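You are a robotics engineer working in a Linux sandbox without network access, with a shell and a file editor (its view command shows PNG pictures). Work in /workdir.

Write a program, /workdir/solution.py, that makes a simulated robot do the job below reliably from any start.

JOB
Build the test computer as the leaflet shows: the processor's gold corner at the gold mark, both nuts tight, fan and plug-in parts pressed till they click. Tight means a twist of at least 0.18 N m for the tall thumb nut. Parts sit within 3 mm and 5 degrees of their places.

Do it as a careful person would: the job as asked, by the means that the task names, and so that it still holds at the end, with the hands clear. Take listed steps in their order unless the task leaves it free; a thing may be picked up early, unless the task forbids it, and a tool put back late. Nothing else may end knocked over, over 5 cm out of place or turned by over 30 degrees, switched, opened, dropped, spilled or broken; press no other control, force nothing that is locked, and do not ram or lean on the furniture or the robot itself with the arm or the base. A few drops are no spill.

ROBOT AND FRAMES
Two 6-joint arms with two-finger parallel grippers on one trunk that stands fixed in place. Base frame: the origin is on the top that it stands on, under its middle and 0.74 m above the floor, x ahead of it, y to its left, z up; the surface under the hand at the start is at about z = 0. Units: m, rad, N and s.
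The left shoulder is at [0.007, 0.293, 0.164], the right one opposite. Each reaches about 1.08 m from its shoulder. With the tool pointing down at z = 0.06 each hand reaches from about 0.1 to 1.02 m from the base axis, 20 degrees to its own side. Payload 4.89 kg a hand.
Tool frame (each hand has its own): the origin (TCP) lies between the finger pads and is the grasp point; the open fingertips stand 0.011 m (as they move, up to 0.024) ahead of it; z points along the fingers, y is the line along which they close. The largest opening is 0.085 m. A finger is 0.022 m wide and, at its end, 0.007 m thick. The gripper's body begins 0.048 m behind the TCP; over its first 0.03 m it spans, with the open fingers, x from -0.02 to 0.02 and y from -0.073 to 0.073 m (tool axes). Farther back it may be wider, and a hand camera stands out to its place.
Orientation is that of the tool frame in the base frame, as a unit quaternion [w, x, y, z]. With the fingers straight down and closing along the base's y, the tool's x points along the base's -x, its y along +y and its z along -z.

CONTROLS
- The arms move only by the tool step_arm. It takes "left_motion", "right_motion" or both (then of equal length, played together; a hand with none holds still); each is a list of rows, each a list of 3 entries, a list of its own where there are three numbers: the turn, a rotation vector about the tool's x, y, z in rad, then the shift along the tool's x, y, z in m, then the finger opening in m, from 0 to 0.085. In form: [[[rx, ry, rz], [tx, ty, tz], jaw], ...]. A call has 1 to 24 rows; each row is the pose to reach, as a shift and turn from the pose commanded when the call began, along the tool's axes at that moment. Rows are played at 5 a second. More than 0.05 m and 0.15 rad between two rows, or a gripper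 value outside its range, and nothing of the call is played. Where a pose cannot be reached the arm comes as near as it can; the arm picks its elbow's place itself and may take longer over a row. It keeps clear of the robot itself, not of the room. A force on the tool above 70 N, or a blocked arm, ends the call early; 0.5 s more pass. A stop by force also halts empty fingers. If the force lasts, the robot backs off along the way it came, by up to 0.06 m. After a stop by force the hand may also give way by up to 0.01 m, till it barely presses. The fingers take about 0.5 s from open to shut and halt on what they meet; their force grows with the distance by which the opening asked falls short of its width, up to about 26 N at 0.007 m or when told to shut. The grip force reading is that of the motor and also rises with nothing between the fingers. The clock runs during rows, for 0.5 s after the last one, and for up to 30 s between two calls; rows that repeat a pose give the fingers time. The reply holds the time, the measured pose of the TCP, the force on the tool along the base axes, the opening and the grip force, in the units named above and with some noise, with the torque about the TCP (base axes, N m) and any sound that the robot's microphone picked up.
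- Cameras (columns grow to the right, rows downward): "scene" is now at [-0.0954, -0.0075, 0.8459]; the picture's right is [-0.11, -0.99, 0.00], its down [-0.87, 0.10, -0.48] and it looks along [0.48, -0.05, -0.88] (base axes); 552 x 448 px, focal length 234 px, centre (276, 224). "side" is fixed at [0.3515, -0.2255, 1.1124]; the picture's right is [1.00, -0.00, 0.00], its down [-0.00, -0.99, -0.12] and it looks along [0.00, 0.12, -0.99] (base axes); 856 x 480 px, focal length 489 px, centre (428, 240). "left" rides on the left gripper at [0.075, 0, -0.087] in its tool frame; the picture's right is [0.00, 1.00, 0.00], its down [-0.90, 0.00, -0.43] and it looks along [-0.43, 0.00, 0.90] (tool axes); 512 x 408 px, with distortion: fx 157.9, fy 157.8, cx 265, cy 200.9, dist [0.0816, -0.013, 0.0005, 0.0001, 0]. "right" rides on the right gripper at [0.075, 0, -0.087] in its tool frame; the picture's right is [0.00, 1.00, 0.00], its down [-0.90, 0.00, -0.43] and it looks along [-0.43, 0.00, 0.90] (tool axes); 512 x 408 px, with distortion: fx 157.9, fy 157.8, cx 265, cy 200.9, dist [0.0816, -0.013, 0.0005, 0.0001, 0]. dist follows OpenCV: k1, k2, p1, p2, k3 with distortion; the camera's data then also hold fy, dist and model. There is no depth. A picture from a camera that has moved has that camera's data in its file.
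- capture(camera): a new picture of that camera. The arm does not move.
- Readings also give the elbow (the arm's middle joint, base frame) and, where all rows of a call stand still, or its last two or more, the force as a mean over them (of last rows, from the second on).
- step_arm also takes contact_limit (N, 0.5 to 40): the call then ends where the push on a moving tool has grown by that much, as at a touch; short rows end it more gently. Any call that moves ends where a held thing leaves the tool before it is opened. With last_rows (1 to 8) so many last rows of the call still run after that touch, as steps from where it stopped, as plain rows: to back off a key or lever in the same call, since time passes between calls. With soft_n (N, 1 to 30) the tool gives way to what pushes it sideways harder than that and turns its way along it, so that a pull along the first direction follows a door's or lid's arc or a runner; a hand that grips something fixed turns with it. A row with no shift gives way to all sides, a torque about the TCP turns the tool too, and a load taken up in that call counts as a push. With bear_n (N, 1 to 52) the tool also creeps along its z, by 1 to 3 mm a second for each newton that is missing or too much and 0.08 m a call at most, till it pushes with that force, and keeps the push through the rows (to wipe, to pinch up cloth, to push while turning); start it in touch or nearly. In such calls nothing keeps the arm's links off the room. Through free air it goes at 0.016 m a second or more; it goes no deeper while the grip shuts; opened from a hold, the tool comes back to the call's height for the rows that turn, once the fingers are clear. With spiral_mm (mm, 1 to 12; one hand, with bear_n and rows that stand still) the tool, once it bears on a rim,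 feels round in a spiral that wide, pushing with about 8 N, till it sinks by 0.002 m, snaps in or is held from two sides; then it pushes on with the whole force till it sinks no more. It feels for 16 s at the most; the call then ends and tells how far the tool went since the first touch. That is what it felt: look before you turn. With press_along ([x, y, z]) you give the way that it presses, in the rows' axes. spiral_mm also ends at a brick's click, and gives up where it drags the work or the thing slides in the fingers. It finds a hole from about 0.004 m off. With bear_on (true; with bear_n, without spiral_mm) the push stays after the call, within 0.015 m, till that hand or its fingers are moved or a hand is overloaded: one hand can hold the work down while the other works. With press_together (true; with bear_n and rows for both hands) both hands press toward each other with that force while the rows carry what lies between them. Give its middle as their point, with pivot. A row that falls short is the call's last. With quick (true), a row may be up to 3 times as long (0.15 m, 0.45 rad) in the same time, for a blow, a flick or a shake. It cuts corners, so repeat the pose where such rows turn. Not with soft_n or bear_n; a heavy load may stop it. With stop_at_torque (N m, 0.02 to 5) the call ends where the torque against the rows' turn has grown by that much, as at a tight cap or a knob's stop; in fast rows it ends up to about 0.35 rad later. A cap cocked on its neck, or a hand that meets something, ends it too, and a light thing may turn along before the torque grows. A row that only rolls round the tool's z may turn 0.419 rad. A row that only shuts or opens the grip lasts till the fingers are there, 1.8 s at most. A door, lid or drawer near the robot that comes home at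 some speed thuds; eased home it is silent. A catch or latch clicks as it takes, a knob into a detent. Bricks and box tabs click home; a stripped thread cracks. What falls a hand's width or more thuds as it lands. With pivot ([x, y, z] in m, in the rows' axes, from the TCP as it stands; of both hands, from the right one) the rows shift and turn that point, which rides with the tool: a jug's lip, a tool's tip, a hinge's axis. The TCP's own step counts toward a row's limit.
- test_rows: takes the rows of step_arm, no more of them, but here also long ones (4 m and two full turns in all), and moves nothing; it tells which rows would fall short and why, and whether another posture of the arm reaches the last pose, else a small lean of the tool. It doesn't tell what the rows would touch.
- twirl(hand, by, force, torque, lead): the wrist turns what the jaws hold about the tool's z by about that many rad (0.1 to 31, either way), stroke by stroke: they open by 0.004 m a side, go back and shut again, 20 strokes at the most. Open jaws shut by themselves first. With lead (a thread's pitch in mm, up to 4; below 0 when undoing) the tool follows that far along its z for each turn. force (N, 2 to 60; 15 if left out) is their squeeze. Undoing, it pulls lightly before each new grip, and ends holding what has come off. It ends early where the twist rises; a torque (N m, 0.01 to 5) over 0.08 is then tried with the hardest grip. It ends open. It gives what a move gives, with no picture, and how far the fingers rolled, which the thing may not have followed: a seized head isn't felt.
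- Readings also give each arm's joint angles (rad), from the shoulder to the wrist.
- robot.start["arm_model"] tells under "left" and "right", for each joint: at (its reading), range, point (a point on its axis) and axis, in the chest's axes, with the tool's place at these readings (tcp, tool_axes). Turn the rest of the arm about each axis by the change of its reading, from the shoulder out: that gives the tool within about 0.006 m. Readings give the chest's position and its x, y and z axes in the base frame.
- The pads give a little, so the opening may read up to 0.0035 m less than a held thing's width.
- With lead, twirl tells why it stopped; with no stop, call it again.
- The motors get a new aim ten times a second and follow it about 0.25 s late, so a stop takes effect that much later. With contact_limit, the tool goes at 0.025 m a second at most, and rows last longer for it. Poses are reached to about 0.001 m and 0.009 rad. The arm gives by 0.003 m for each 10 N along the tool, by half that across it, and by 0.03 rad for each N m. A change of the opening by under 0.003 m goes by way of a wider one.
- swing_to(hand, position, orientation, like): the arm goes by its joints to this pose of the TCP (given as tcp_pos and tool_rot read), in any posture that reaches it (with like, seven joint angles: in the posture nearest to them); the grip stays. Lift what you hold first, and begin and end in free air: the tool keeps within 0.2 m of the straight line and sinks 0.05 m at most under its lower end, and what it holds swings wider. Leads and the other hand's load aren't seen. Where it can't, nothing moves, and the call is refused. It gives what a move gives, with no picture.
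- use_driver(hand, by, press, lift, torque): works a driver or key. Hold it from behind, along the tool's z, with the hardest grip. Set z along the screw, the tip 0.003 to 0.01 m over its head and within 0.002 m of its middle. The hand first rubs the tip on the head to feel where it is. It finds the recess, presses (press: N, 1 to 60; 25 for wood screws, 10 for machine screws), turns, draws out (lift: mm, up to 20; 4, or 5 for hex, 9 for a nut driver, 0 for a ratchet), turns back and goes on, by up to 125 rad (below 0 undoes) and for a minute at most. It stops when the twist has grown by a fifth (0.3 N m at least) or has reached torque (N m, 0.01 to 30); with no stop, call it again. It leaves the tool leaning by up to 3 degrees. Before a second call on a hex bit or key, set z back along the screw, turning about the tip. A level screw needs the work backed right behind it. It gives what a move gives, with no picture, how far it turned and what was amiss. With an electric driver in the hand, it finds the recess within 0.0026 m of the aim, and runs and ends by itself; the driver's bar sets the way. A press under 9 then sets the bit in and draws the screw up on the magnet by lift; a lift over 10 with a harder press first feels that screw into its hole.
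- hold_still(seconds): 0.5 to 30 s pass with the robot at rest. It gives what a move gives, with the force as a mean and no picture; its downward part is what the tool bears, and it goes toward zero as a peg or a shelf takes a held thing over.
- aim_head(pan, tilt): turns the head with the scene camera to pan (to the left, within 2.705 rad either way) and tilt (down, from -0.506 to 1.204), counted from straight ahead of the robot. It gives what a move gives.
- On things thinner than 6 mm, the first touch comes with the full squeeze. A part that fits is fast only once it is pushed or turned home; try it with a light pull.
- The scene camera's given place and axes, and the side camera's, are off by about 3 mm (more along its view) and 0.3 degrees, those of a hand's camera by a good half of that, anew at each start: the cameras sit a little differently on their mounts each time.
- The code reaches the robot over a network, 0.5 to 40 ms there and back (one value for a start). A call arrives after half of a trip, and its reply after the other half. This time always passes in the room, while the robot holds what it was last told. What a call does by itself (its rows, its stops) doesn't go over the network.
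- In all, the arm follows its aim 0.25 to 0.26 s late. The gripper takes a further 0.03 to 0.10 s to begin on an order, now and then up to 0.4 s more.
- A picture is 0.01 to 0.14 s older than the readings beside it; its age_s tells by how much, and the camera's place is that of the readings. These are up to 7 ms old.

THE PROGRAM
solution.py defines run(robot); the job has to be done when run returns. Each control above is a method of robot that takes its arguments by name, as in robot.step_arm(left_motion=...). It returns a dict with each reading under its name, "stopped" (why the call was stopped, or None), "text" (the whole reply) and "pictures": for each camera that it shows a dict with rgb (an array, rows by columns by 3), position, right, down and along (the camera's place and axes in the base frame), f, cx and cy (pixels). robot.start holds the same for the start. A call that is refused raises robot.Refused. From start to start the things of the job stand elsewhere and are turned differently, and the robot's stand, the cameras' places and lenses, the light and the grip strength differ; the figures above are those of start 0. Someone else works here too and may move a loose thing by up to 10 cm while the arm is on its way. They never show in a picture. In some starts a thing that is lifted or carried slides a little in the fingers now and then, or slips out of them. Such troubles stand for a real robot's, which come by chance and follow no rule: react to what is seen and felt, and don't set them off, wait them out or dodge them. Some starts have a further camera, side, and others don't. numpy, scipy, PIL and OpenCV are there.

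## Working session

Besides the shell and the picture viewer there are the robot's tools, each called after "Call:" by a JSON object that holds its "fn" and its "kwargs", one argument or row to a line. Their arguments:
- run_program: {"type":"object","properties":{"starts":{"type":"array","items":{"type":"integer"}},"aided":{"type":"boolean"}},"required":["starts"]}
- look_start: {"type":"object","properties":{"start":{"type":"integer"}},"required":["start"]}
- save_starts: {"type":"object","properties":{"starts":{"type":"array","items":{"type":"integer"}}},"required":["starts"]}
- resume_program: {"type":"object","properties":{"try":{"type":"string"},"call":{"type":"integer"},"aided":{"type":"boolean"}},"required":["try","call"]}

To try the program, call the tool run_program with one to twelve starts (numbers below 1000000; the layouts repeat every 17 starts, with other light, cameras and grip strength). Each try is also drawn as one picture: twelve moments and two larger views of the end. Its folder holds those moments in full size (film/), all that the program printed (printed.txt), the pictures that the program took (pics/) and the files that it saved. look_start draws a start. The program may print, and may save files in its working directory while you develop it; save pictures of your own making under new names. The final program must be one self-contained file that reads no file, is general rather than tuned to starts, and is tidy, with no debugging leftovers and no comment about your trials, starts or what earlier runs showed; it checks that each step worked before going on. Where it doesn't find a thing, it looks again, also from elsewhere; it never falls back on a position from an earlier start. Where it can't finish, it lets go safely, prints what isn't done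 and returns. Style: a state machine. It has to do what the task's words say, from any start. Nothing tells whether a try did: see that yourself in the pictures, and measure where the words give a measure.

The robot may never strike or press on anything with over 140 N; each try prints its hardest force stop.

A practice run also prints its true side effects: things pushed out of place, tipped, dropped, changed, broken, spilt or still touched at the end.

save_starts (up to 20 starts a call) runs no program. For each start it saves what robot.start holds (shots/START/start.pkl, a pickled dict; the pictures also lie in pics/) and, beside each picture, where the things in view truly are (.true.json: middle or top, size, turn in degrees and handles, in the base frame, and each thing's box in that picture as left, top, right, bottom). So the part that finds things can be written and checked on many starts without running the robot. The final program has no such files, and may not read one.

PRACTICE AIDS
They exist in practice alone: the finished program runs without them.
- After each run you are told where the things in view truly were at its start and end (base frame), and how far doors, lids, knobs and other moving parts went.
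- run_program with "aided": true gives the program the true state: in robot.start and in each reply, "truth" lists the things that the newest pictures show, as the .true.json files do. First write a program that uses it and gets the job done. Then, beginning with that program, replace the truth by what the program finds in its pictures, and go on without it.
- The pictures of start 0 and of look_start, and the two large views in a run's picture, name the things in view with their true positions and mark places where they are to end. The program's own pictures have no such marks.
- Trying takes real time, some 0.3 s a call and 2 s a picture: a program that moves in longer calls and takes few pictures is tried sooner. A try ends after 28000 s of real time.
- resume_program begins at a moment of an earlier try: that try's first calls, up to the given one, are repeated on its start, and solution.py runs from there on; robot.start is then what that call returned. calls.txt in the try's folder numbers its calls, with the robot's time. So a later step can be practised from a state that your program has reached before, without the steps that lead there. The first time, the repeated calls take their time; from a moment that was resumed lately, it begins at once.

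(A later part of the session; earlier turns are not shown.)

```bash
cd /workdir; cat src/h_plan.py; cat xp_log.py xp4.py
```

```text
# ----------------------------------------------------------------------------
# What stands where, and the ways round it
# ----------------------------------------------------------------------------

MAINBOARD, KIT, LEAFLET = mainboard_shape(), kit_shape(), leaflet_shape()
LOOSE_LAYER = block((-200, 900), (-900, 900), (0, 50))


class Trouble(Exception):
    """A step has not worked."""


class Bench:
    """What is known about the things on the bench."""

    def __init__(self):
        self.kit = self.board = self.leaflet = None
        self.parts = parts_list()

    def fixed(self):
        boxes = MAST
        if self.kit is not None:
            boxes += (BENCH + KIT.boxes).at(self.kit) + MAINBOARD.boxes.at(self.board)
        if self.leaflet is not None:
            boxes += (LEAFLET.boxes.at(LEAN) + block((70, 195), around(0, 420), (0, 120))).at(self.leaflet)
        return boxes

    def things(self, *without):
        """All that is known to stand about."""
        return self.fixed() + total(part.boxes for part in self.parts if part.pose is not None and part not in without)

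    def move_board(self, board):
        for part in self.parts:
            if part.fitted:
                part.pose = board @ inverse(self.board) @ part.pose
        self.board = board

    def seats(self, part):
        return [self.board @ part.seat @ spin for spin in part.design.turns]


def clearance(hand, joints, gripper, obstacles):
    """How near the arm, with the gripper's boxes, comes to the obstacles or to its own foot."""
    links = hand.arm.links(joints)
    gripper = gripper.at(hand.arm.forward(joints))
    return min((links[2:] + gripper).gap(obstacles), (links[6:] + gripper).gap(links[:3]) - 10)


def explore(first, last, passable):
    """Stops on a way between two postures, found by chance steps from both ends; or None."""
    trees = [[first]], [[last]]
    for attempt in range(700):
        mine, theirs = trees[attempt % 2], trees[1 - attempt % 2]
        path = mine[int(len(mine) * np.sqrt(CHANCE.random()))]
        step = path[-1] + CHANCE.normal(size=6) * CHANCE.uniform(0.05, 0.4) * (1, 0.7, 1, 1.3, 1, 1)
        if passable(path[-1], step):
            mine.append(path + [step])
            nearest = min(theirs, key=lambda other: norm(other[-1] - step))
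            if passable(step, nearest[-1]):
                stops, short = (mine[-1] + nearest[::-1])[::-1 if attempt % 2 else 1], [first]
                while len(stops) > 1:
                    stops = stops[next((k for k in range(len(stops) - 1, 1, -1) if passable(stops[0], stops[k])), 1):]
                    short.append(stops[0])
                return short
    return None


def route(hand, goal, things, opening=None, inventive=True):
    """Rows that take the hand to a pose without touching anything, if possible up, across and down; or None."""
    arm = hand.arm
    first, last = arm.solve(hand.aim, hand.joints), arm.solve(goal)
    if last is None:
        return None
    first = hand.joints if first is None else first
    gripper = hand.gripper() + (Boxes() if opening is None else hand.gripper(opening))
    near = things + hand.other.body()
    ends = [(obstacles, [clearance(hand, joints, gripper, obstacles) for joints in (first, last)]) for obstacles in (near, LOOSE_LAYER)]

    def free(joints):
        """The hand may be close to things only near the ends of its way."""
        away = norm(arm.forward(joints)[:3, 3] - [hand.aim[:3, 3], goal[:3, 3]])
        return all(clearance(hand, joints, gripper, obstacles) > min(13, *(np.array(rooms) - 2 + slope * np.maximum(away - slack, 0)))
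                   for (obstacles, rooms), slack, slope in zip(ends, (45, 15), (0.15, 0.4)))

    def passable(start, end):
        return arm.allows(end) and all(map(free, arm.swing(start, end, 18)[::-1]))

    for height in (0, 110, 150, 200, 260, 330):
        top, over = (raised(pose, max(0, height - pose[2, 3])) for pose in (hand.aim, goal))
        rise, sink = arm.line(first, top), arm.line(last, over)
        if rise and sink and passable(rise[-1], sink[-1]) and all(map(free, rise + sink)):
            across = arm.swing(rise[-1], sink[-1])
            path = rise[1:] + rise[1:][-1:] + across + sink[:0:-1] + [last] * (len(sink) > 1)
            return [arm.forward(joints) for joints in path[:-1]] + [goal]
    stops = explore(first, last, passable) if inventive else None
    return stops and [arm.forward(joints) for start, end in zip(stops, stops[1:]) for joints in arm.swing(start, end, 30) + [end]][:-1] + [goal]


def overhead(point, yaw, forward=0.0, sideways=0.0):
    """The tool pointing down, with its camera above the given point, or that far behind or beside it."""
    return shift(*point) @ turn(Z, yaw) @ shift(75 - forward, sideways, 0) @ DOWN


def viewpoints(hand, bench, point, top):
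    """Two nearby poses from which the hand's camera sees a point well, from left and right."""
    things, gripper = bench.things() + hand.other.home_body, hand.gripper(WIDE)
    screens = things[things.distances(np.array([point]))[0] > 12]
    best, best_cost = None, np.inf
    for yaw, lift, forward, offset in itertools.product(range(0, 360, 30), (45, 70, 100), (25, -15), (0, -45, 45)):
        cost = 0.5 * lift + 0.3 * abs(offset) + 0.15 * abs(forward - 25)
        poses = [overhead((*point[:2], top + lift), yaw, forward, offset + side) for side in (-60, 60)]
        cost += 0.06 * apart(poses[0], hand.aim)[1]
        if cost > best_cost or any(screens.crossed(np.array([point]), (pose @ hand.mount)[:3, 3]).any() for pose in poses):
            continue
        if all(gripper.at(pose).gap(things) > 14 for pose in poses):
            joints = [hand.arm.solve(pose) for pose in poses]
            if all(one is not None and clearance(hand, one, gripper, things) > 14 for one in joints):
                if abs(joints[0][5] - joints[1][5]) < 1.5:
                    best, best_cost = poses, cost
    return best and sorted(best, key=lambda pose: apart(pose, hand.aim)[0])


def watchpoints(hand, bench, drop):
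    """Poses from which a hand with shut fingers sees from the side how the other one lowers its load; the best first."""
    holder, things = hand.other, bench.things()
    body, point, size = holder.body(), holder.load[:3, 3], holder.part.design.size
    near = things + total(body.at(shift(0, 0, rise)) for rise in (-drop, 0, 30))
    screens = things + (knuckles(holder.opening) + PALM + CAMERA_BODY).at(holder.tool)
    own = unit(point - (holder.tool @ holder.mount)[:3, 3])
    options = []
    for bearing, dip, distance in itertools.product(range(0, 360, 15), (25, 35, 45), (135, 165, 200)):
        camera = shift(*point) @ turn(Z, bearing) @ turn(Y, 90 + dip) @ shift(0, 0, -distance)
        sight = camera[:3, 2]
        if not screens.crossed(np.array([point]), camera[:3, 3]).any():
            broadside = abs(sight @ holder.load[:3, :3]) @ unit(1 / size)
            cost = distance / 30 + dip / 40 + 4 * abs(sight @ own) - 2 * broadside + 1.5 * hand.sign * sight[1]
            for roll, askance in itertools.product(range(0, 360, 45), (15, 32)):
                pose = camera @ turn(Z, roll) @ turn(X, -askance) @ inverse(MOUNT)
                options.append((cost + askance / 40 + 0.008 * apart(pose, hand.aim)[1], pose))
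    for _, pose in sorted(options, key=lambda option: option[0]):
        gripper = hand_boxes(0).at(pose)
        on_own_side = hand.sign * (carry(pose, -200 * Z) - carry(holder.tool, -200 * Z))[1] > 60
        if on_own_side and gripper.gap(LOOSE_LAYER) > 6 and gripper.gap(near) > 14:
            joints = hand.arm.solve(pose)
            if joints is not None and clearance(hand, joints, hand_boxes(0), near) > 14:
                yield pose


class Reach:
    """A grip that a hand can take, or leave, on a part at a pose."""

    def __init__(self, hand, grip, pose, opening, cost):
        self.hand, self.grip, self.opening, self.cost = hand, grip, opening, cost
        self.pose, self.tool = pose, pose @ grip.pose


def swept(opening, width):
    """The room that the gripper needs to come in, shut and go."""
    return hand_boxes(opening) + hand_boxes(opening).at(shift(0, 0, -22)) + hand_boxes(width)[:4]


def fits_part(design, grip, opening):
    body = design.shape.boxes.at(inverse(grip.pose))
    rest = body[design.shape.boxes.distances(np.array([grip.core]))[0] > 0]
    return swept(opening, round(grip.width + 1.5, 1)).gap(rest) > 0.2 and hand_boxes(grip.width)[4:].gap(body) > 1.5


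def reach_for(hand, design, grip, pose, things, known):
    """The Reach for a grip, with the widest opening that there is room for; None if it can't be had."""
    tool = pose @ grip.pose
    slant = np.degrees(np.arccos(np.clip(-tool[2, 2], -1, 1)))
    if slant > 56:
        return None
    key = (id(grip), id(pose))
    if key not in known:
        near = things.near(tool[:3, 3], 220)
        options = []
        for spare in (16, 10, 6):
            opening = min(WIDE, grip.width + spare)
            room = swept(opening, grip.width).at(tool).gap(near, far=5.0)
            if room > 0.3 and fits_part(design, grip, opening):
                options.append((4 / (room + 0.7) + 12 / (opening - grip.width), opening))
        known[key] = min(options, default=None)
    if known[key] is None:
        return None
    cost, opening = known[key]
    joints = hand.arm.solve(tool)
    if joints is None or hand.arm.solve(raised(tool, 50), joints) is None or hand.arm.solve(tool @ shift(0, 0, -45)) is None:
        return None
    links = hand.arm.links(joints)
    front = links[6:] + hand_boxes(opening).at(tool)
    if min(links[2:].gap(things), front.gap(links[:3]) - 10, (links + front).gap(hand.other.home_body) - 15) < 10:
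        return None
    cost += 0.05 * slant + 0.004 * abs(tool[1, 3] - 250 * hand.sign) + 0.1 * abs(joints[5])
    return Reach(hand, grip, pose, opening, cost)


def reaches(hands, design, grips, poses, things, wanted):
    """The cheapest ways to hold a part at one of the poses."""
    found, known = [], {}
    for grip in grips:
        if len(found) >= wanted and grip.cost > sorted(way.grip.cost + way.cost for way in found)[wanted - 1] - 1.5:
            break
        ways = (reach_for(hand, design, grip, pose, things, known) for hand in hands for pose in poses)
        found += [way for way in ways if way]
    return sorted(found, key=lambda way: way.grip.cost + way.cost)


def plan_direct(hands, bench, part, pose, grips):
    """The best pair of a Reach at the part and a Reach at its seat with one and the same grip, or None."""
    things, seats, known = bench.things(part), bench.seats(part), {}
    best, best_cost = None, np.inf
    for grip in grips:
        if grip.cost + 3 > best_cost:
            break
        if (seats[0] @ grip.pose)[2, 2] > -0.55:
            continue
        for hand in hands:
            pick = reach_for(hand, part.design, grip, pose, things, known)
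            for seat in seats if pick and grip.cost + pick.cost + 1.5 < best_cost else []:
                put = reach_for(hand, part.design, grip, seat, things, known)
                if put and grip.cost + pick.cost + put.cost < best_cost:
                    best, best_cost = (pick, put), grip.cost + pick.cost + put.cost
    return best, best_cost


def clear_spots(hand, bench):
    """Poses in which a hand can leave its load to rest with nothing else near; the handiest first."""
    design, things = hand.part.design, bench.things()
    floor, places = Floor(things), carry(bench.kit, grid_of((20, 200 * hand.sign), 240, 330))[::7]
    offsets = spread(-1, 1, 0.15) * max(design.size) / 2
    for margin, (rest, yaw) in itertools.product((1 + 70 / max(design.size), 1 + 25 / max(design.size)), resting_ways(hand)):
        heights = np.array([floor.under(places[:, 0] + x, places[:, 1] + y) for x in margin * offsets for y in margin * offsets])
        level = (np.ptp(heights, axis=0) < 1) & (heights[0] < 10)
        nearest = sorted(places[level] + heights[0, level, None] * Z, key=lambda place: norm(place - (420, 200 * hand.sign, 0)))
        pose = turn(Z, yaw) @ rest
        low = design.shape.boxes.at(pose).bounds()[0][:, 2].min()
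        for place in nearest[:60:12]:
            spot = shift(*place - carry(pose, design.middle) * (1, 1, 0) - low * Z) @ pose
            tool = spot @ inverse(hand.carried)
            joints = hand.arm.solve(tool)
            if joints is not None and hand.gripper().at(tool).gap(things) > -2:
                if clearance(hand, joints, hand.gripper().at(shift(0, 0, -20)), things + hand.other.home_body) > 8:
                    yield spot
                    break


def resting_ways(hand):
    """The ways that the load may rest, with the tool at least partly above it, each turned several ways."""
    design = hand.part.design
    spins = [turn(Z, angle) for angle in range(0, 360, 15)] if design.rolls else design.turns
    rests = [min((rest @ spin for spin in spins), key=lambda rest: (rest @ inverse(hand.carried))[2, 2]) for rest in design.rests]
    return itertools.product([rest for rest in rests if (rest @ inverse(hand.carried))[2, 2] < -0.5], (0, 90, 180, 270, 45, 135, 225, 315))


def hands_clear(design, giver, taker, opening):
    """How much room the two grippers leave each other when both are on a part."""
    held = swept(min(WIDE, giver.width + 8), giver.width).at(giver.pose)
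    return held.gap(swept(opening, taker.width).at(taker.pose), far=6.0)


def meeting(bench, giver, give, taker, take):
    """A pose in free air at which both hands can hold the part."""
    things = bench.things() + LOOSE_LAYER
    one, two = give.pose[:3, 2], take.pose[:3, 2]
    across = unit(one - two)
    down = unit(one + two) if norm(one + two) > 0.3 else give.pose[:3, 0]
    local = axes_from(-down, -giver.sign * across)
    centre = (give.pose[:3, 3] + take.pose[:3, 3]) / 2
    best, best_cost = None, np.inf
    for x, z, pitch, yaw in itertools.product((330, 400), (170, 240), (0, -25, 25, 180), (0, -25, 25)):
        pose = shift(x, 0, z) @ turn(Z, yaw) @ turn(Y, pitch) @ inverse(frame(local, centre))
        joints = [hand.arm.solve(pose @ grip.pose) for hand, grip in ((giver, give), (taker, take))]
        if joints[0] is None or joints[1] is None:
            continue
        cost = sum(abs(one[4] - np.pi / 2) + 0.3 * abs(one[3] - 2.1) for one in joints) + 0.002 * z
        if cost < best_cost:
            back = [hand.arm.solve(pose @ grip.pose @ shift(0, 0, -70), one) for hand, grip, one in zip((giver, taker), (give, take), joints)]
            cases = [(hand, own, hand.other.arm.links(joints[1 - k])) for k, hand in enumerate((giver, taker)) for own in (joints[k], back[k])]
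            if all(own is not None and clearance(hand, own, hand_boxes(WIDE), things + other) > 15 for hand, own, other in cases):
                best, best_cost = pose, cost
    return best


def plan_handover(picks, bench, part):
    """A Reach at the part, a Reach at its seat for the other hand, and a pose to pass it on; or None."""
    design, things = part.design, bench.things(part)
    upright = [grip for grip in design.grips if grip.pose[2, 2] < -0.99]
    hands = {pick.hand.other for pick in picks}
    puts = reaches(hands, design, upright, bench.seats(part), things, 150)
    pairs = sorted(((pick.grip.cost + pick.cost + put.grip.cost + put.cost, pick, put) for pick in picks for put in puts
                    if put.hand is not pick.hand and pick.grip.pose[:3, 2] @ put.grip.pose[:3, 2] < 0.4), key=lambda pair: pair[0])
    usable, rooms = [], {}
    for cost, pick, put in pairs:
        if usable and cost > min(usable, key=lambda pair: pair[0])[0] + 1:
            break
        key = (id(pick.grip), id(put.grip))
        if key not in rooms:
            rooms[key] = hands_clear(design, pick.grip, put.grip, min(WIDE, put.grip.width + 10))
        if rooms[key] > 1.5:
            usable.append((cost + 8 / rooms[key], pick, put))
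    for cost, pick, put in sorted(usable, key=lambda pair: pair[0])[:12]:
        pose = meeting(bench, pick.hand, pick.grip, put.hand, put.grip)
        if pose is not None:
            return (pick, put, pose), cost
    return None, np.inf


# ======== development logging (not part of the program) ========
import pickle,time,traceback,os
cv2.setNumThreads(1)
np.set_printoptions(precision=1,suppress=True,linewidth=200)
LOG=[]; TAG=['start']; OUT=open('detail.txt','w',buffering=1); T0=time.time()
def say(*a): print(*a,file=OUT)
STD=('time_s','_tcp_pos','_tool_rot','_force','_torque','_opening','_joint','_elbow','joints allow','chest ','head pan','mean force')
_call=Rig.call
def call(self,control,**a):
    r=_call(self,control,**a); self.last=r
    h=self.left if ('left_motion' in a or a.get('hand')=='left') else self.right
    extra=[l.replace('the force on the tool changed by as much as was asked; the commanded pose is now the measured one','TOUCH')[:260] for l in r['text'].split('\n') if l and not any(k in l.split(':')[0] for k in STD)]
    self.n=getattr(self,'n',0)+1; j=getattr(self,'job',None); off=''
    if j and h.part and j.put and TAG[0].split()[0] in('insert','push_home','screw','release'): off=str(difference(h.load,j.seat()))+str(near_truth(r,carry(h.load,h.part.design.middle),0))
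    if extra or TAG[0].split()[0] in('insert','push_home','screw','release','thumb','hand_over') or max(abs(h.force))>4:
        say('     #%d'%self.n,h.side[0],'t%.0f'%r['time_s'],off or h.tool[:3,3],'F',h.force,{k:v for k,v in a.items() if k in('bear_n','spiral_mm','soft_n')} or '','o%.1f'%h.opening,extra or '')
    return r
Rig.call=call
_View=View.__init__
def _vinit(self,picture,hand,tool,arms):
    _View(self,picture,hand,tool,arms); rig=hand.rig; rig.n=getattr(rig,'n',0)+1
    b=rig.job.bench
    LOG.append(dict(tag=TAG[0],n=rig.n,side=hand.side,picture={k:v for k,v in picture.items() if k!='truth'},tool=tool,hands={h.side:dict(tool=h.tool,opening=h.opening,joints=h.joints,mount=h.mount,part=h.part and h.part.name,carried=h.carried) for h in rig.hands},
      truth=getattr(rig,'truth',None),bench=dict(kit=b.kit,board=b.board,leaflet=b.leaflet,poses=[p.pose for p in b.parts],fitted=[p.fitted for p in b.parts])))
View.__init__=_vinit
class Spy:
    def __init__(self,robot): self.r=robot
    def __getattr__(self,k): return getattr(self.r,k)
    def capture(self,**a):
        r=self.r.capture(**a); self.rig.truth=r.get('truth'); return r
def near_truth(rig,middle,full=1,r=15):
    T=[t for t in (rig.get('truth') if isinstance(rig,dict) else getattr(rig,'truth',None)) or [] if norm(np.array(t['centre'])*1e3-middle)<r and 'kitting' not in t['name']]
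    return ''.join(' e-t%s y%d t%d'%(middle-np.array(t['centre'])*1e3,t['yaw'],t['tilt']) for t in sorted(T,key=lambda t:norm(np.array(t['centre'])*1e3-middle))[:1])
def wrap(cls,name,after=None,before=None):
    f=getattr(cls,name)
    def g(self,*a,**k):
        s=before and before(self,*a,**k); r=f(self,*a,**k)
        if after: after(self,r,s,*a,**k)
        return r
    g.__name__=name; setattr(cls,name,g)
def desc(w):
    if w is None: return '-'
    g=w.grip; return '%s w%.0f o%.0f c%.1f+%.1f tip%s z%s y%s'%(w.hand.side[0],g.width,w.opening,g.cost,w.cost,carry(g.pose,[0,0,tip_depth(g.width)]).round(0),g.pose[:3,2].round(1),g.pose[:3,1].round(1))
def enter(name):
    def before(self):
        TAG[0]=name+' '+(self.part.name if self.part else ''); say(TAG[0],'#%d t%.0f real%.0f'%(getattr(self.rig,'n',0),getattr(self.rig,'last',{'time_s':0})['time_s'],time.time()-T0))
    return before
for n_,f_ in list(vars(Job).items()):
    if callable(f_) and n_ not in('__init__','run','begin_afresh','check_hold','seat','height','look_with_both','ease') and f_.__code__.co_argcount==1: wrap(Job,n_,before=enter(n_))
wrap(Job,'plan',lambda s,r,_: say('   ',desc(s.pick),'->',desc(s.put),'' if s.meeting is None else 'PASS'))
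wrap(Cell,'calibrate',lambda s,r,_,*a: say('    cal %.2f'%r,untwist(s.bench.board).round(2).tolist(),[untwist(inverse(MOUNT)@h.mount).round(2).tolist() for h in s.hands]))
wrap(Cell,'take_stock',lambda s,r,_,*a,**k: [say('    stock',p.name,None if p.pose is None else p.middle) for p in s.bench.parts if not p.fitted and (p.holder is None or k['thorough'])])
wrap(Cell,'measure',lambda s,r,_,p,T,V: say('    measure',p.name,'%.2f'%r[0],difference(r[1],T),['%.2f'%likeness(p.design.shape,r[1][None],[v])[0] for v in V],'tilt %.0f'%np.degrees(np.arccos(np.clip(r[1][2,2],-1,1))),near_truth(s.rig,carry(r[1],p.design.middle))))
def _load(s,r,old,h,V):
    say('    load',r,difference(h.carried,old),['%.2f'%likeness(h.part.design.shape,(V[0].tool@h.carried)[None],[v])[0] for v in V],near_truth(s.rig,carry(V[0].tool@h.carried,h.part.design.middle)))
wrap(Cell,'measure_load',_load,lambda s,h,V:h.carried)
wrap(Cell,'measure_board',lambda s,r,old,V: say('    board',difference(s.bench.board,old).round(2)[[0,1,5]].tolist(),difference(s.bench.board,s.bench.kit).round(2)[[0,1,5]].tolist()),lambda s,V:s.bench.board)
_print=print
def print(*a,**k):
    if 'file' not in k: _print('!!',*a,file=OUT)
    _print(*a,**k)
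def run(robot):
    spy=Spy(robot); job=Job(spy); spy.rig=job.rig; job.rig.job=job
    try: job.run()
    finally:
        pickle.dump(dict(log=LOG,start={k:v for k,v in robot.start.items() if k!='pictures'},mounts={h.side:h.mount for h in job.cell.hands},board=job.bench.board),open('log.pkl','wb'))

PATIENCE=2
def _skip(self):
    for self.hand in self.cell.hands:
        if self.hand.holding:
            try: self.set_down()
            except Trouble: self.hand.let_go(60)
        self.hand.part=None
    self.part.fitted=True
    return self.next_part
Job.give_up=_skip
_settle=Hand.settle
def settle(self,goal,points,tol):
    j=self.rig.job; n=self.rig.n
    if TAG[0].startswith('insert') and j.misses==0 and self.rig.robot.start.get('side_odd',round(j.bench.board[1,3])%2):
        a=np.random.uniform(0,6.3); goal=shift(1.8*np.cos(a),1.8*np.sin(a),0)@goal; say('    OFFSET')
    _settle(self,goal,points,tol); say('    settled in',self.rig.n-n)
Hand.settle=settle
```

```bash
cd /workdir; cat src/c_view.py src/f_find.py
```

```text
# ----------------------------------------------------------------------------
# Pictures
# ----------------------------------------------------------------------------

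CHANCE = np.random.default_rng(0)


class View:
    """A picture together with the place it was taken from."""

    def __init__(self, picture, hand, tool, arms):
        self.rgb = picture["rgb"].astype(np.float32)
        self.focal = np.array([picture["f"], picture["fy"]])
        self.centre = np.array([picture["cx"], picture["cy"]])
        self.dist = np.asarray(picture["dist"], float)
        self.hand, self.tool = hand, tool
        # The fingers may stand behind a thing as well as before it; the rest of the robot just hides what it covers.
        self.fingers = fingers(hand.opening).grown(1.0).at(tool) + hand_boxes(round(hand.other.opening)).at(hand.other.tool)
        inner = np.pad(np.ones(np.subtract(self.rgb.shape[:2], 6), np.uint8), 3)
        self.free = self.masked(inner, (knuckles(hand.opening) + PALM[:6]).grown(1.0).at(tool) + arms)

    @property
    def pose(self):
        return self.tool @ self.hand.mount

    def masked(self, image, boxes):
        image = image.copy()
        cube = np.array([p for p in itertools.product(np.linspace(-1, 1, 7), repeat=3) if max(map(abs, p)) == 1])
        for pose, half in zip(boxes.poses, boxes.halves):
            local = carry(inverse(self.pose) @ pose, cube * half)
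            local = local[norm(local[:, :2]) < 2.3 * local[:, 2]]
            if len(local) > 2:
                cv2.fillConvexPoly(image, cv2.convexHull(self.pixels(local).round().astype(np.int32)), 0)
        return image

    @property
    def eye(self):
        return self.pose[:3, 3]

    def pixels(self, local):
        """Pixels of points given in the camera's frame."""
        flat = local[..., :2] / np.maximum(local[..., 2:], 1e-3)
        x, y = flat[..., 0], flat[..., 1]
        k1, k2, p1, p2, _ = self.dist
        square = np.minimum(x * x + y * y, 4.5)
        scale = 1 + square * (k1 + k2 * square)
        bent = np.stack([x * scale + p2 * square, y * scale + p1 * square], -1)
        bent += 2 * flat * np.clip(p2 * x + p1 * y, -0.01, 0.01)[..., None]
        return np.clip(bent * self.focal + self.centre, -5000, 5000)

    def cells(self, local):
        """Like pixels, but quick and rough: whole columns and rows, for coordinates that run along the second axis."""
        scale = 1 / np.maximum(local[:, 2], 1)
        x, y = local[:, 0] * scale, local[:, 1] * scale
        square = np.minimum(x * x + y * y, 4.5)
        scale = (1 + square * (float(self.dist[0]) + float(self.dist[1]) * square)) * float(self.focal.mean())
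        x, y = x * scale + float(self.centre[0] + 0.5), y * scale + float(self.centre[1] + 0.5)
        height, width = self.free.shape
        return x + 1j * y, np.clip(y, 0, height - 1).astype(np.int32) * width + np.clip(x, 0, width - 1).astype(np.int32)

    def project(self, points):
        return self.pixels(carry(inverse(self.pose), points))

    def rays(self, pixels):
        matrix = np.array([[self.focal[0], 0, self.centre[0]], [0, self.focal[1], self.centre[1]], [0, 0, 1]])
        flat = cv2.undistortPointsIter(np.asarray(pixels, float).reshape(-1, 1, 2), matrix, self.dist, None, None,
                                       (cv2.TERM_CRITERIA_COUNT, 25, 0)).reshape(-1, 2)
        return np.c_[flat, np.ones(len(flat))] @ self.pose[:3, :3].T

    def sample(self, image, pixels, how=cv2.INTER_LINEAR):
        flat = pixels.reshape(-1, 2).astype(np.float32)
        padded = np.vstack([flat, np.zeros((1024 - len(flat) % 1024, 2), np.float32)]).reshape(-1, 1024, 2)
        values = cv2.remap(image, padded, None, how)
        return values.reshape((-1,) + image.shape[2:])[:len(flat)].reshape(pixels.shape[:-1] + image.shape[2:])

    def sees(self, points, screens=None):
        """Which points lie in the picture with nothing known in front of them."""
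        seen = self.sample(self.free, self.project(points), cv2.INTER_NEAREST) > 0
        screens = self.fingers if screens is None else self.fingers + screens
        if len(screens) and seen.any():
            front = points[seen] + 0.5 * unit(self.eye - points[seen])
            seen[seen] = ~screens.crossed(front, self.eye).any(1)
        return seen

    def grey(self):
        """The colour of the pale things in a wide view."""
        pixels = self.rgb[self.free > 0]
        return np.median(pixels[pixels.min(1) > np.percentile(pixels.min(1), 75)], 0)

    def colours(self):
        """For each pixel, how well it has each of the colours."""
        rgb = cv2.GaussianBlur(self.rgb, (0, 0), 0.7) / self.hand.white.astype(np.float32) + 0.05
        red, blue = np.log(rgb[..., 0] / rgb[..., 1]), np.log(rgb[..., 2] / rgb[..., 1])
        squares = np.dstack([(red - one) ** 2 + (blue - two) ** 2 for one, two in HUES])
        shares = np.exp((squares.min(-1, keepdims=True) - squares) / 0.02)
        shares /= shares.sum(-1, keepdims=True)
        dark = np.clip((0.6 - rgb.max(-1)) / 0.2, 0, 1) * np.clip(1.6 - np.hypot(red, blue) / 0.22, 0, 1)
        shares *= 1 - dark[..., None]
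        return (np.dstack([shares, dark, shares[..., GREY] + dark]) * self.clear[..., None]).astype(np.float16)

    def clear(self):
        """Where no part of the robot is in the picture."""
        return self.masked(self.free, self.fingers)

    @functools.lru_cache(maxsize=64)
    def grain(self, blur):
        """The way that edges run near each pixel, as a complex number with the doubled angle."""
        across, down = (cv2.Sobel(self.rgb, cv2.CV_32F, *order) / 8 for order in ((1, 0), (0, 1)))
        field = ((down - 1j * across) ** 2).sum(-1)
        strength = np.sqrt(abs(field)) / (cv2.blur(self.rgb.mean(-1), (3, 3)) + 40)
        ridge = np.maximum(strength - 0.8 * cv2.GaussianBlur(strength, (0, 0), 2.0), 0)
        field *= self.clear * ridge / np.hypot(cv2.dilate(ridge, np.ones((5, 5))), 0.03) / (abs(field) + 1e-6)
        field = np.hypot(1, blur / 0.7) * ndimage.gaussian_filter(field, blur)
        return (field / np.maximum(abs(field), 1)).astype(np.complex64)

    def edges_across(self, pixels, normals, reach):
        """At half-pixel steps along each normal: how clear an edge lies there (0 to 1), and where exactly."""
        steps = np.arange(-np.ceil(reach) - 2, np.ceil(reach) + 2.1, 0.5)
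        line = pixels[:, None] + steps[:, None] * normals[:, None]
        sideways = normals[:, None, ::-1] * (0.8, -0.8)
        profile = sum(self.sample(self.rgb, line + k * sideways, cv2.INTER_CUBIC) for k in (-1, 0, 1)) / 3
        slope = norm(profile[:, 2:] - profile[:, :-2])
        before, middle, after = slope[:, :-2], slope[:, 1:-1], slope[:, 2:]
        contrast = middle / (profile[:, 2:-2].mean(-1) + 40)
        peaks = (middle >= before) & (middle > after)
        places = steps[2:-2] + peaks * 0.25 * (after - before) / np.maximum(2 * middle - before - after, 1e-6)
        return peaks * contrast ** 2 / (contrast ** 2 + 0.1 ** 2), places


def trace(view, shape, pose, reach, screens=None):
    """The visible edge points of a shape, their pixels, normals and lengths, and the picture's edges near them."""
    edges = shape.edges_from(carry(inverse(pose), view.eye))
    edges = edges[view.sees(carry(pose, edges[:, :3]), screens) & (edges[:, 15] > 0)]
    pixels = view.project(carry(pose, edges[:, :3]))
    along = view.project(carry(pose, edges[:, :3] + edges[:, 3:6])) - pixels
    normals = unit(along)[:, ::-1] * (1, -1)
    return edges[:, :3], pixels, normals, edges[:, 14] * norm(along), *view.edges_across(pixels, normals, reach)


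def consensus(clarity, slopes, lengths, numbers, slack, reach):
    """The change of the numbers for which most points land on an edge, lest each settle on a neighbouring one."""
    some = np.searchsorted(np.cumsum(lengths), spread(0, 1, 1 / min(len(lengths), 80 * len(numbers))) * lengths.sum())
    clarity, slopes = np.pad(clarity[some], ((0, 0), (2, 2))), slopes[some]
    scatter = np.linalg.cholesky(np.linalg.inv(slopes.T @ slopes / len(some) / reach ** 2 + np.diag(1 / slack ** 2)))
    width, crowd = clarity.shape[1], np.zeros((1, len(numbers)))
    for scale, blur in zip(np.geomspace(1.2, 0.25, 4 + len(numbers)), np.geomspace(1.8, 1.2, 4 + len(numbers))):
        steps = CHANCE.normal(size=(400, len(numbers))) * (CHANCE.random((400, len(numbers))) < 4 / len(numbers))
        crowd = np.r_[crowd, np.resize(crowd, steps.shape) + scale * CHANCE.uniform(0.2, 1, (400, 1)) * steps @ scatter.T]
        cells = np.clip(2 * crowd @ slopes.T + width / 2, 0, width - 1).astype(int) + width * np.arange(len(some))
        votes = 2.5 * blur * ndimage.gaussian_filter1d(clarity, blur, axis=1).take(cells).mean(1)
        crowd = crowd[np.argsort(0.008 * norm((numbers + crowd) / slack) ** 2 - votes)[:20]]
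    return crowd[0]


def adjust(sightings, local_pose, slack, reaches, screens=None):
    """Find the numbers for which the shapes' edges lie on the pictures' edges.

    sightings: pairs of a view and a shape; local_pose(numbers, view, shape): the shape in the camera's frame;
    slack: how far each number is expected to lie from zero; reaches: how many pixels to search in each round.
    Returns the numbers and the share of the edges that agree.
    """
    numbers, slack, agreement = np.zeros(len(slack)), np.asarray(slack, float), 0.0
    for reach in reaches:
        traces = [trace(view, shape, view.pose @ local_pose(numbers, view, shape), reach, screens) for view, shape in sightings]
        lengths, clarity, places = (np.concatenate([one[k] for one in traces]) for k in (3, 4, 5))
        if len(lengths) < 5:
            return numbers, 0.0
        slopes = np.array([np.concatenate([((view.pixels(carry(local_pose(step, view, shape), points)) - pixels) * normals).sum(1)
                                           for (view, shape), (points, pixels, normals, *_) in zip(sightings, traces)])
                           for step in numbers + 0.02 * np.eye(len(numbers))]).T / 0.02
        change = consensus(clarity, slopes, lengths, numbers, slack, reach) if reach > 2 else np.zeros(len(numbers))
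        for width in (1.2, 0.8, 0.55, 0.45):
            errors = places - (slopes @ change)[:, None]
            nearest = np.arange(len(places)), np.argmax(clarity * np.exp(-0.5 * (errors / 1.2) ** 2), 1)
            weights = lengths * clarity[nearest] / (1 + (errors[nearest] / width) ** 2) ** 2
            normal = slopes.T @ (slopes * weights[:, None]) + np.diag(1 / slack ** 2)
            change = np.linalg.solve(normal, slopes.T @ (places[nearest] * weights) - numbers / slack ** 2)
        numbers += change
        agreement = np.average(clarity[nearest] * np.exp(-0.5 * (errors[nearest] / 0.7) ** 2), weights=lengths)
    return numbers, agreement


def fit(shape, pose, views, slack, reaches, screens=None, pivot=None):
    """The pose near the given one at which a shape's edges match the views, and how well they agree.

    The slack is along the axes of the pivot; by default those are the base's axes at the shape's middle.
    """
    pivot = frame(None, carry(pose, shape.edges[:, :3].mean(0))) if pivot is None else pivot
    rest = inverse(pivot) @ pose
    seen_from = {view: inverse(view.pose) @ pivot for view in views}
    numbers, agreement = adjust([(view, shape) for view in views], lambda six, view, _: seen_from[view] @ twist(six) @ rest,
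                                slack, reaches, screens)
    return pivot @ twist(numbers) @ rest, agreement


# ----------------------------------------------------------------------------
# Finding things
# ----------------------------------------------------------------------------

def middles_of(shape, poses):
    return poses[..., :3, :3] @ shape.middle + poses[..., :3, 3]


def likeness(shape, poses, views, blur=0.7, count=90):
    """For each of many poses: how much the views look as if the shape were there. About 1 is a good likeness."""
    middles = middles_of(shape, poses)
    _, _, usual_length, usual_area = shape.sketch(np.argmax(abs(DIRECTIONS) @ (1 / shape.size)), count)
    evidence, weights = np.zeros(len(poses)), np.full(len(poses), 0.03)
    for view in views:
        distances = norm(middles - view.eye)
        chosen = np.nonzero((distances < 320 + max(shape.size)) & ((middles - view.eye) @ view.pose[:3, 2] > 0.45 * distances))[0]
        for some in np.array_split(chosen, len(chosen) // 500 + 1) if len(chosen) else []:
            local = (inverse(view.pose) @ poses[some])[:, :3].astype(np.float32)
            sights = np.einsum("ni,nij->nj", view.eye - middles[some], poses[some, :3, :3])
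            directions, which = np.unique(np.argmax(sights.astype(np.float32) @ DIRECTIONS.T, 1), return_inverse=True)
            points, colours, lengths, areas = (np.array(many)[which] for many in zip(*(shape.sketch(k, count) for k in directions)))
            spots, cells = view.cells(local[:, :, :3] @ points + local[:, :, 3:])
            on_edges, _, on_faces, outside = np.split(cells, (count, 2 * count, 3 * count), axis=1)
            along = (spots[:, count:2 * count] - spots[:, :count]) ** 2
            edges = ((view.grain(blur).take(on_edges) * along.conj()).real / (abs(along) + 1e-6)).mean(1)
            faces, beside = (view.colours.take(where * view.colours.shape[2] + colour).mean(1, dtype=np.float32)
                             for where, colour in ((on_faces, colours), (outside, shape.colour)))
            edges_seen, faces_seen = view.clear.take(on_edges).mean(1), view.clear.take(on_faces).mean(1)
            score = (1.6 * (edges - 0.1 * edges_seen) * np.sqrt(lengths / usual_length)
                     + (faces - 0.45 * faces_seen - 0.4 * beside) * np.sqrt(areas / usual_area))
            weight = (200 / distances[some]) ** 2 * edges_seen
            evidence[some] += weight * np.maximum(score, 0.3 * score)
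            weights[some] += weight * edges_seen
    return evidence / weights


def jiggled(poses, pivot, slack, axes=SAME[:3, :3]):
    """Each pose shifted and turned by chance about its own pivot point, along the given axes."""
    steps = CHANCE.normal(size=(len(poses), 2, 3)) * np.reshape(slack, (2, 3)) * CHANCE.uniform(0.1, 1.3, (len(poses), 2, 1))
    moved = poses.copy()
    moved[:, :3, :3] = Rotation.from_rotvec(steps[:, 1] @ axes.T, degrees=True).as_matrix() @ poses[:, :3, :3]
    moved[:, :3, 3] += (poses[:, :3, :3] - moved[:, :3, :3]) @ pivot + steps[:, 0] @ axes.T
    return moved


def climb(shape, crowds, views, slack, cost=None, pivot=None, axes=SAME[:3, :3]):
    """Improve rival crowds of poses by ever smaller chance steps, dropping the worse crowds on the way.

    Returns pairs of a merit (the likeness less the cost) and a pose, the best first.
    """
    pivot = shape.middle if pivot is None else pivot
    for scale, blur, count, keep, rivals in ((1, 2.2, 36, 24, 10), (0.6, 1.2, 60, 16, 5), (0.25, 0.7, 90, 8, 5)):
        young = np.array(crowds)
        crowds, scores = young[:, :0], np.zeros((len(young), 0))
        for generation in range(5):
            flat = young.reshape(-1, 4, 4)
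            merit = likeness(shape, flat, views, blur, count) - (cost(flat) if cost else 0)
            crowds, scores = np.concatenate([crowds, young], 1), np.c_[scores, merit.reshape(len(young), -1)]
            best = np.arange(len(young))[:, None], np.argsort(-scores, 1)[:, :keep]
            crowds, scores = crowds[best], scores[best]
            parents = crowds[:, np.arange(120 + 500 // len(crowds)) % crowds.shape[1]]
            young = jiggled(parents.reshape(-1, 4, 4), pivot, np.multiply(slack, scale * 0.85 ** generation), axes).reshape(parents.shape)
        leading = np.argsort(-scores[:, 0])[:rivals]
        crowds, scores = crowds[leading], scores[leading]
    return list(zip(scores[:, 0], crowds[:, 0]))


class Floor:
    """A map of how high the known things reach, in cells of 2 mm."""

    def __init__(self, things):
        self.heights = np.zeros((800, 800), np.float32)
        for corners in sorted(things.corners(), key=lambda corners: corners[:, 2].max()):
            if corners[:, 2].min() < 58 and corners[:, 2].max() > 0:
                outline = cv2.convexHull((corners[:, 1::-1] / 2 + 400).round().astype(np.int32))
                cv2.fillConvexPoly(self.heights, outline, corners[:, 2].max())
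        self.heights = cv2.erode(self.heights, np.ones((3, 3)))

    def under(self, x, y):
        return self.heights[tuple(np.clip(value / 2 + 400.5, 0, 799).astype(np.int32) for value in (x, y))]

    def sunk(self, shape, poses):
        """How far the shape would have to rise to rest on the things."""
        hull = shape.edges[::len(shape.edges) // 100 + 1, :3].T.astype(np.float32)
        x, y, z = np.moveaxis(poses[:, :3, :3].astype(np.float32) @ hull + poses[:, :3, 3:].astype(np.float32), 1, 0)
        return (self.under(x, y) - z).max(1)


def search(design, views, things, places, wariness):
    """The likeliest poses of a part that lies at one of the places, each with its merit.

    wariness: what is taken off where the part does not lie in its usual way.
    """
    shape, floor = design.shape, Floor(things)
    places = places[floor.under(places[:, 0], places[:, 1]) < 90]
    middles = places + (floor.under(places[:, 0], places[:, 1]) + 0.6 * min(shape.size))[:, None] * Z
    hints = np.zeros((2, len(places)))
    for view in views:
        busy = np.minimum(1, 6 * cv2.blur(abs(view.grain(0.7)), (21, 21)))
        tinted = np.minimum(1, 2 * cv2.blur(view.colours[..., shape.colour].astype(np.float32), (11, 11)))
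        both = np.dstack([busy * tinted, view.clear]).astype(np.float32)
        hints += view.sample(both, view.project(middles)).T * (200 / norm(middles - view.eye)) ** 3
    odds = (hints[0] / (hints[1] + 0.1)) ** 2 + 1e-4
    count = 15000 + 3 * len(places)

    shares = 0.4 ** np.arange(len(design.rests))
    poses = np.array(design.rests)[CHANCE.choice(len(shares), count, p=shares / shares.sum())]
    tilts = CHANCE.normal(size=(count, 3)) * (1, 1, 0) * CHANCE.choice((0, 0, 10, 30), (count, 1))
    spins = Rotation.from_rotvec(CHANCE.uniform(0, 360, (count, 1)) * Z, degrees=True) * Rotation.from_rotvec(tilts, degrees=True)
    poses[:, :3, :3] = spins.as_matrix() @ poses[:, :3, :3]
    poses[:, :3, 3] = places[CHANCE.choice(len(places), count, p=odds / odds.sum())] - poses[:, :3, :3] @ shape.middle
    poses[:, :2, 3] += CHANCE.uniform(-2.5, 2.5, (count, 2))
    poses[:, 2, 3] += np.concatenate([floor.sunk(shape, some) for some in np.array_split(poses, count // 2000)])

    scores, middles, crowds = likeness(shape, poses, views, 2.2, 20), middles_of(shape, poses), []
    for _ in range(6 + min(20, len(places) // 200)):
        near = np.nonzero(norm(middles - middles[np.argmax(scores)]) < 6 + 0.15 * max(shape.size))[0]
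        crowds.append(poses[np.resize(near[np.argsort(-scores[near])], 100)])
        scores[near] -= 0.25

    def oddness(poses):
        unusual = np.argmax(poses[:, 2, :3] @ np.array(design.rests)[:, 2, :3].T, 1) > 0
        aloft = np.maximum(middles_of(shape, poses)[:, 2] - 30, 0)
        return 0.05 * np.clip(abs(floor.sunk(shape, poses)) - 0.7, 0, 8) + 0.006 * aloft + wariness * unusual

    return climb(shape, crowds, views, (4, 4, 4, 10, 10, 10), oddness)


def best_of(shape, poses, views):
    """The likeness and the pose of the likeliest among many."""
    scores = likeness(shape, np.array(poses), views, 2.2, 120)
    return scores.max(), poses[np.argmax(scores)]


def goldness(points, views):
    colours = [view.sample(view.rgb, view.project(points)).mean(0) / view.hand.white + 0.05 for view in views]
    return sum(np.log(red / blue) for red, _, blue in colours)


def grid_of(middle, half_x, half_y):
    return np.array([(middle[0] + x, middle[1] + y, 0) for x in spread(-half_x, half_x, 5) for y in spread(-half_y, half_y, 5)])
```

```bash
cd /workdir; grep -n -B4 'was stopped' runs/010_start*/detail.txt | cut -c1-230; ls runs/010_start0; head -30 runs/010_start0/calls.txt
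```

```text
runs/010_start0/detail.txt-410-     #410 l t849 [352.9  41.2 296.3] F [ 0.2 -0.1 -0.7]  o12.2 
runs/010_start0/detail.txt-411-!! network card: the other hand did not get hold of it
runs/010_start0/detail.txt-412-recover network card #410 t849 real1223
runs/010_start0/detail.txt-413-regrip network card #410 t849 real1223
runs/010_start0/detail.txt:414:!! network card: the left hand was stopped on its way
--
runs/010_start0/detail.txt-500-     #494 r t1002 [257.  -50.7  97.1] F [0.  0.  0.1]  o0.2 
runs/010_start0/detail.txt-501-     #495 r t1004 [257.  -50.7  97. ] F [ 0.1 -0.1  0.3]  o85.2 
runs/010_start0/detail.txt-502-next_part battery #497 t1004 real1436
runs/010_start0/detail.txt-503-inspect disk drive #497 t1004 real1436
runs/010_start0/detail.txt:504:!! disk drive: the right hand was stopped on its way
--
runs/010_start13/detail.txt-46-grasp copper block #72 t141 real227
runs/010_start13/detail.txt-47-    settled in 1
runs/010_start13/detail.txt-48-carry_over copper block #76 t148 real233
runs/010_start13/detail.txt-49-     #77 l t150 [358.8 -20.8 120.3] F [ 0.1  0.7 -0.5]  o0.0 ['stopped in row 11 (left hand): the held thing left the tool; the commanded pose is now the measured one']
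runs/010_start13/detail.txt:50:!! copper block: the left hand was stopped on its way
--
runs/010_start13/detail.txt-123-grasp nut 1 #150 t278 real362
runs/010_start13/detail.txt-124-    settled in 1
runs/010_start13/detail.txt-125-carry_over nut 1 #154 t284 real367
runs/010_start13/detail.txt-126-     #155 l t286 [373.6  49.5 117.9] F [-1.1  0.3 -0.7]  o0.1 ['stopped in row 10 (left hand): the held thing left the tool; the commanded pose is now the measured one']
runs/010_start13/detail.txt:127:!! nut 1: the left hand was stopped on its way
--
runs/010_start5/detail.txt-265-check memory module 1 #283 t593 real825
runs/010_start5/detail.txt-266-    measure memory module 1 0.77 [ 0.2 -0.7  1.5 -2.6 -0.2 -0. ] ['0.96', '0.55'] tilt 3  e-t[ 0.7 -0.3  0.1] y-90 t0
runs/010_start5/detail.txt-267-next_part memory module 1 #285 t593 real827
runs/010_start5/detail.txt-268-inspect memory module 2 #285 t593 real827
runs/010_start5/detail.txt:269:!! memory module 2: the right hand was stopped on its way
--
runs/010_start5/detail.txt-298-check memory module 2 #314 t650 real923
runs/010_start5/detail.txt-299-    measure memory module 2 0.64 [ 0.2 -1.2  2.5 -6.8 -0.3  0. ] ['0.65', '0.63'] tilt 7  e-t[ 0.7 -0.2 -0. ] y-90 t5
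runs/010_start5/detail.txt-300-next_part memory module 2 #316 t650 real925
runs/010_start5/detail.txt-301-inspect memory module 3 #316 t650 real925
runs/010_start5/detail.txt:302:!! memory module 3: the left hand was stopped on its way
--
runs/010_start5/detail.txt-339-    measure memory module 4 0.61 [ 0.5  4.  -1.   7.   0.1  0. ] ['0.60', '0.62'] tilt 8  e-t[ 0.  -2.3  1.4] y-90 t2
runs/010_start5/detail.txt-340-plan memory module 4 #353 t705 real1018
runs/010_start5/detail.txt-341-    r w6 o22 c8.3+2.9 tip[ 4.  0. 31.] z[-0.3  0.  -0.9] y[0. 1. 0.] -> r w6 o16 c8.3+4.3 tip[ 4.  0. 31.] z[-0.3  0.  -0.9] y[0. 1. 0.] 
runs/010_start5/detail.txt-342-approach memory module 4 #353 t705 real1020
runs/010_start5/detail.txt:343:!! memory module 4: the right hand was stopped on its way
--
runs/010_start5/detail.txt-354-     #364 r t723 [ 250.6 -338.6   76.8] F [-0.4  0.7  0.2]  o21.5 ["right hand out of reach, approached as far as the arm can: row 2 (row 2: the arm would meet the robot's body; short by 0.004 m and 
runs/010_start5/detail.txt-355-!! memory module 4: the fingers did not close on it as they should
runs/010_start5/detail.txt-356-recover memory module 4 #367 t726 real1044
runs/010_start5/detail.txt-357-inspect memory module 4 #367 t726 real1044
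runs/010_start5/detail.txt:358:!! memory module 4: the right hand was stopped on its way
--
runs/010_start5/detail.txt-524-     #524 r t1022 [157.8   2.4  95.8] F [0.4 0.3 0. ]  o0.2 
runs/010_start5/detail.txt-525-     #525 r t1024 [158.2   2.5  95.8] F [-0.1 -0.2  0.1]  o85.1 
runs/010_start5/detail.txt-526-next_part battery #527 t1024 real1462
runs/010_start5/detail.txt-527-inspect disk drive #527 t1024 real1462
runs/010_start5/detail.txt:528:!! disk drive: the right hand was stopped on its way
--
runs/010_start7/detail.txt-387-check memory module 3 #400 t818 real1200
runs/010_start7/detail.txt-388-    measure memory module 3 0.70 [-0.  -1.2  1.2 -1.6  0.1 -0.1] ['0.88', '0.55'] tilt 2  e-t[-0.2  0.1 -0.3] y-90 t1
runs/010_start7/detail.txt-389-next_part memory module 3 #402 t818 real1202
runs/010_start7/detail.txt-390-inspect memory module 4 #402 t818 real1202
runs/010_start7/detail.txt:391:!! memory module 4: the right hand was stopped on its way
--
runs/010_start7/detail.txt-432-     #442 r t890 [ 330.  -204.8  104. ] F [ 0.6 -1.1  0.8]  o0.0 
runs/010_start7/detail.txt-433-     #443 r t891 [ 330.  -204.8  103.9] F [ 0.1  0.2 -0. ]  o85.5 
runs/010_start7/detail.txt-434-next_part memory module 4 #445 t891 real1330
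runs/010_start7/detail.txt-435-inspect network card #445 t891 real1330
runs/010_start7/detail.txt:436:!! network card: the right hand was stopped on its way
calls.txt
detail.txt
film
film.png
log.pkl
pics
printed.txt
solution.py
1 3.1 s step_arm
2 6.0 s step_arm
3 6.0 s capture
4 6.0 s capture
5 11.9 s step_arm
6 14.4 s step_arm
7 14.5 s capture
8 17.0 s step_arm
9 17.1 s capture
10 19.8 s step_arm
11 19.8 s capture
12 21.0 s step_arm
13 21.0 s capture
14 22.6 s step_arm
15 22.6 s capture
16 24.2 s step_arm
17 24.2 s capture
18 25.8 s step_arm
19 25.8 s capture
20 27.4 s step_arm
21 27.4 s capture
22 30.1 s step_arm
23 32.7 s step_arm
24 32.7 s capture
25 35.3 s step_arm
26 35.3 s capture
27 38.1 s step_arm
28 38.1 s capture
29 39.0 s step_arm
30 39.1 s capture
```

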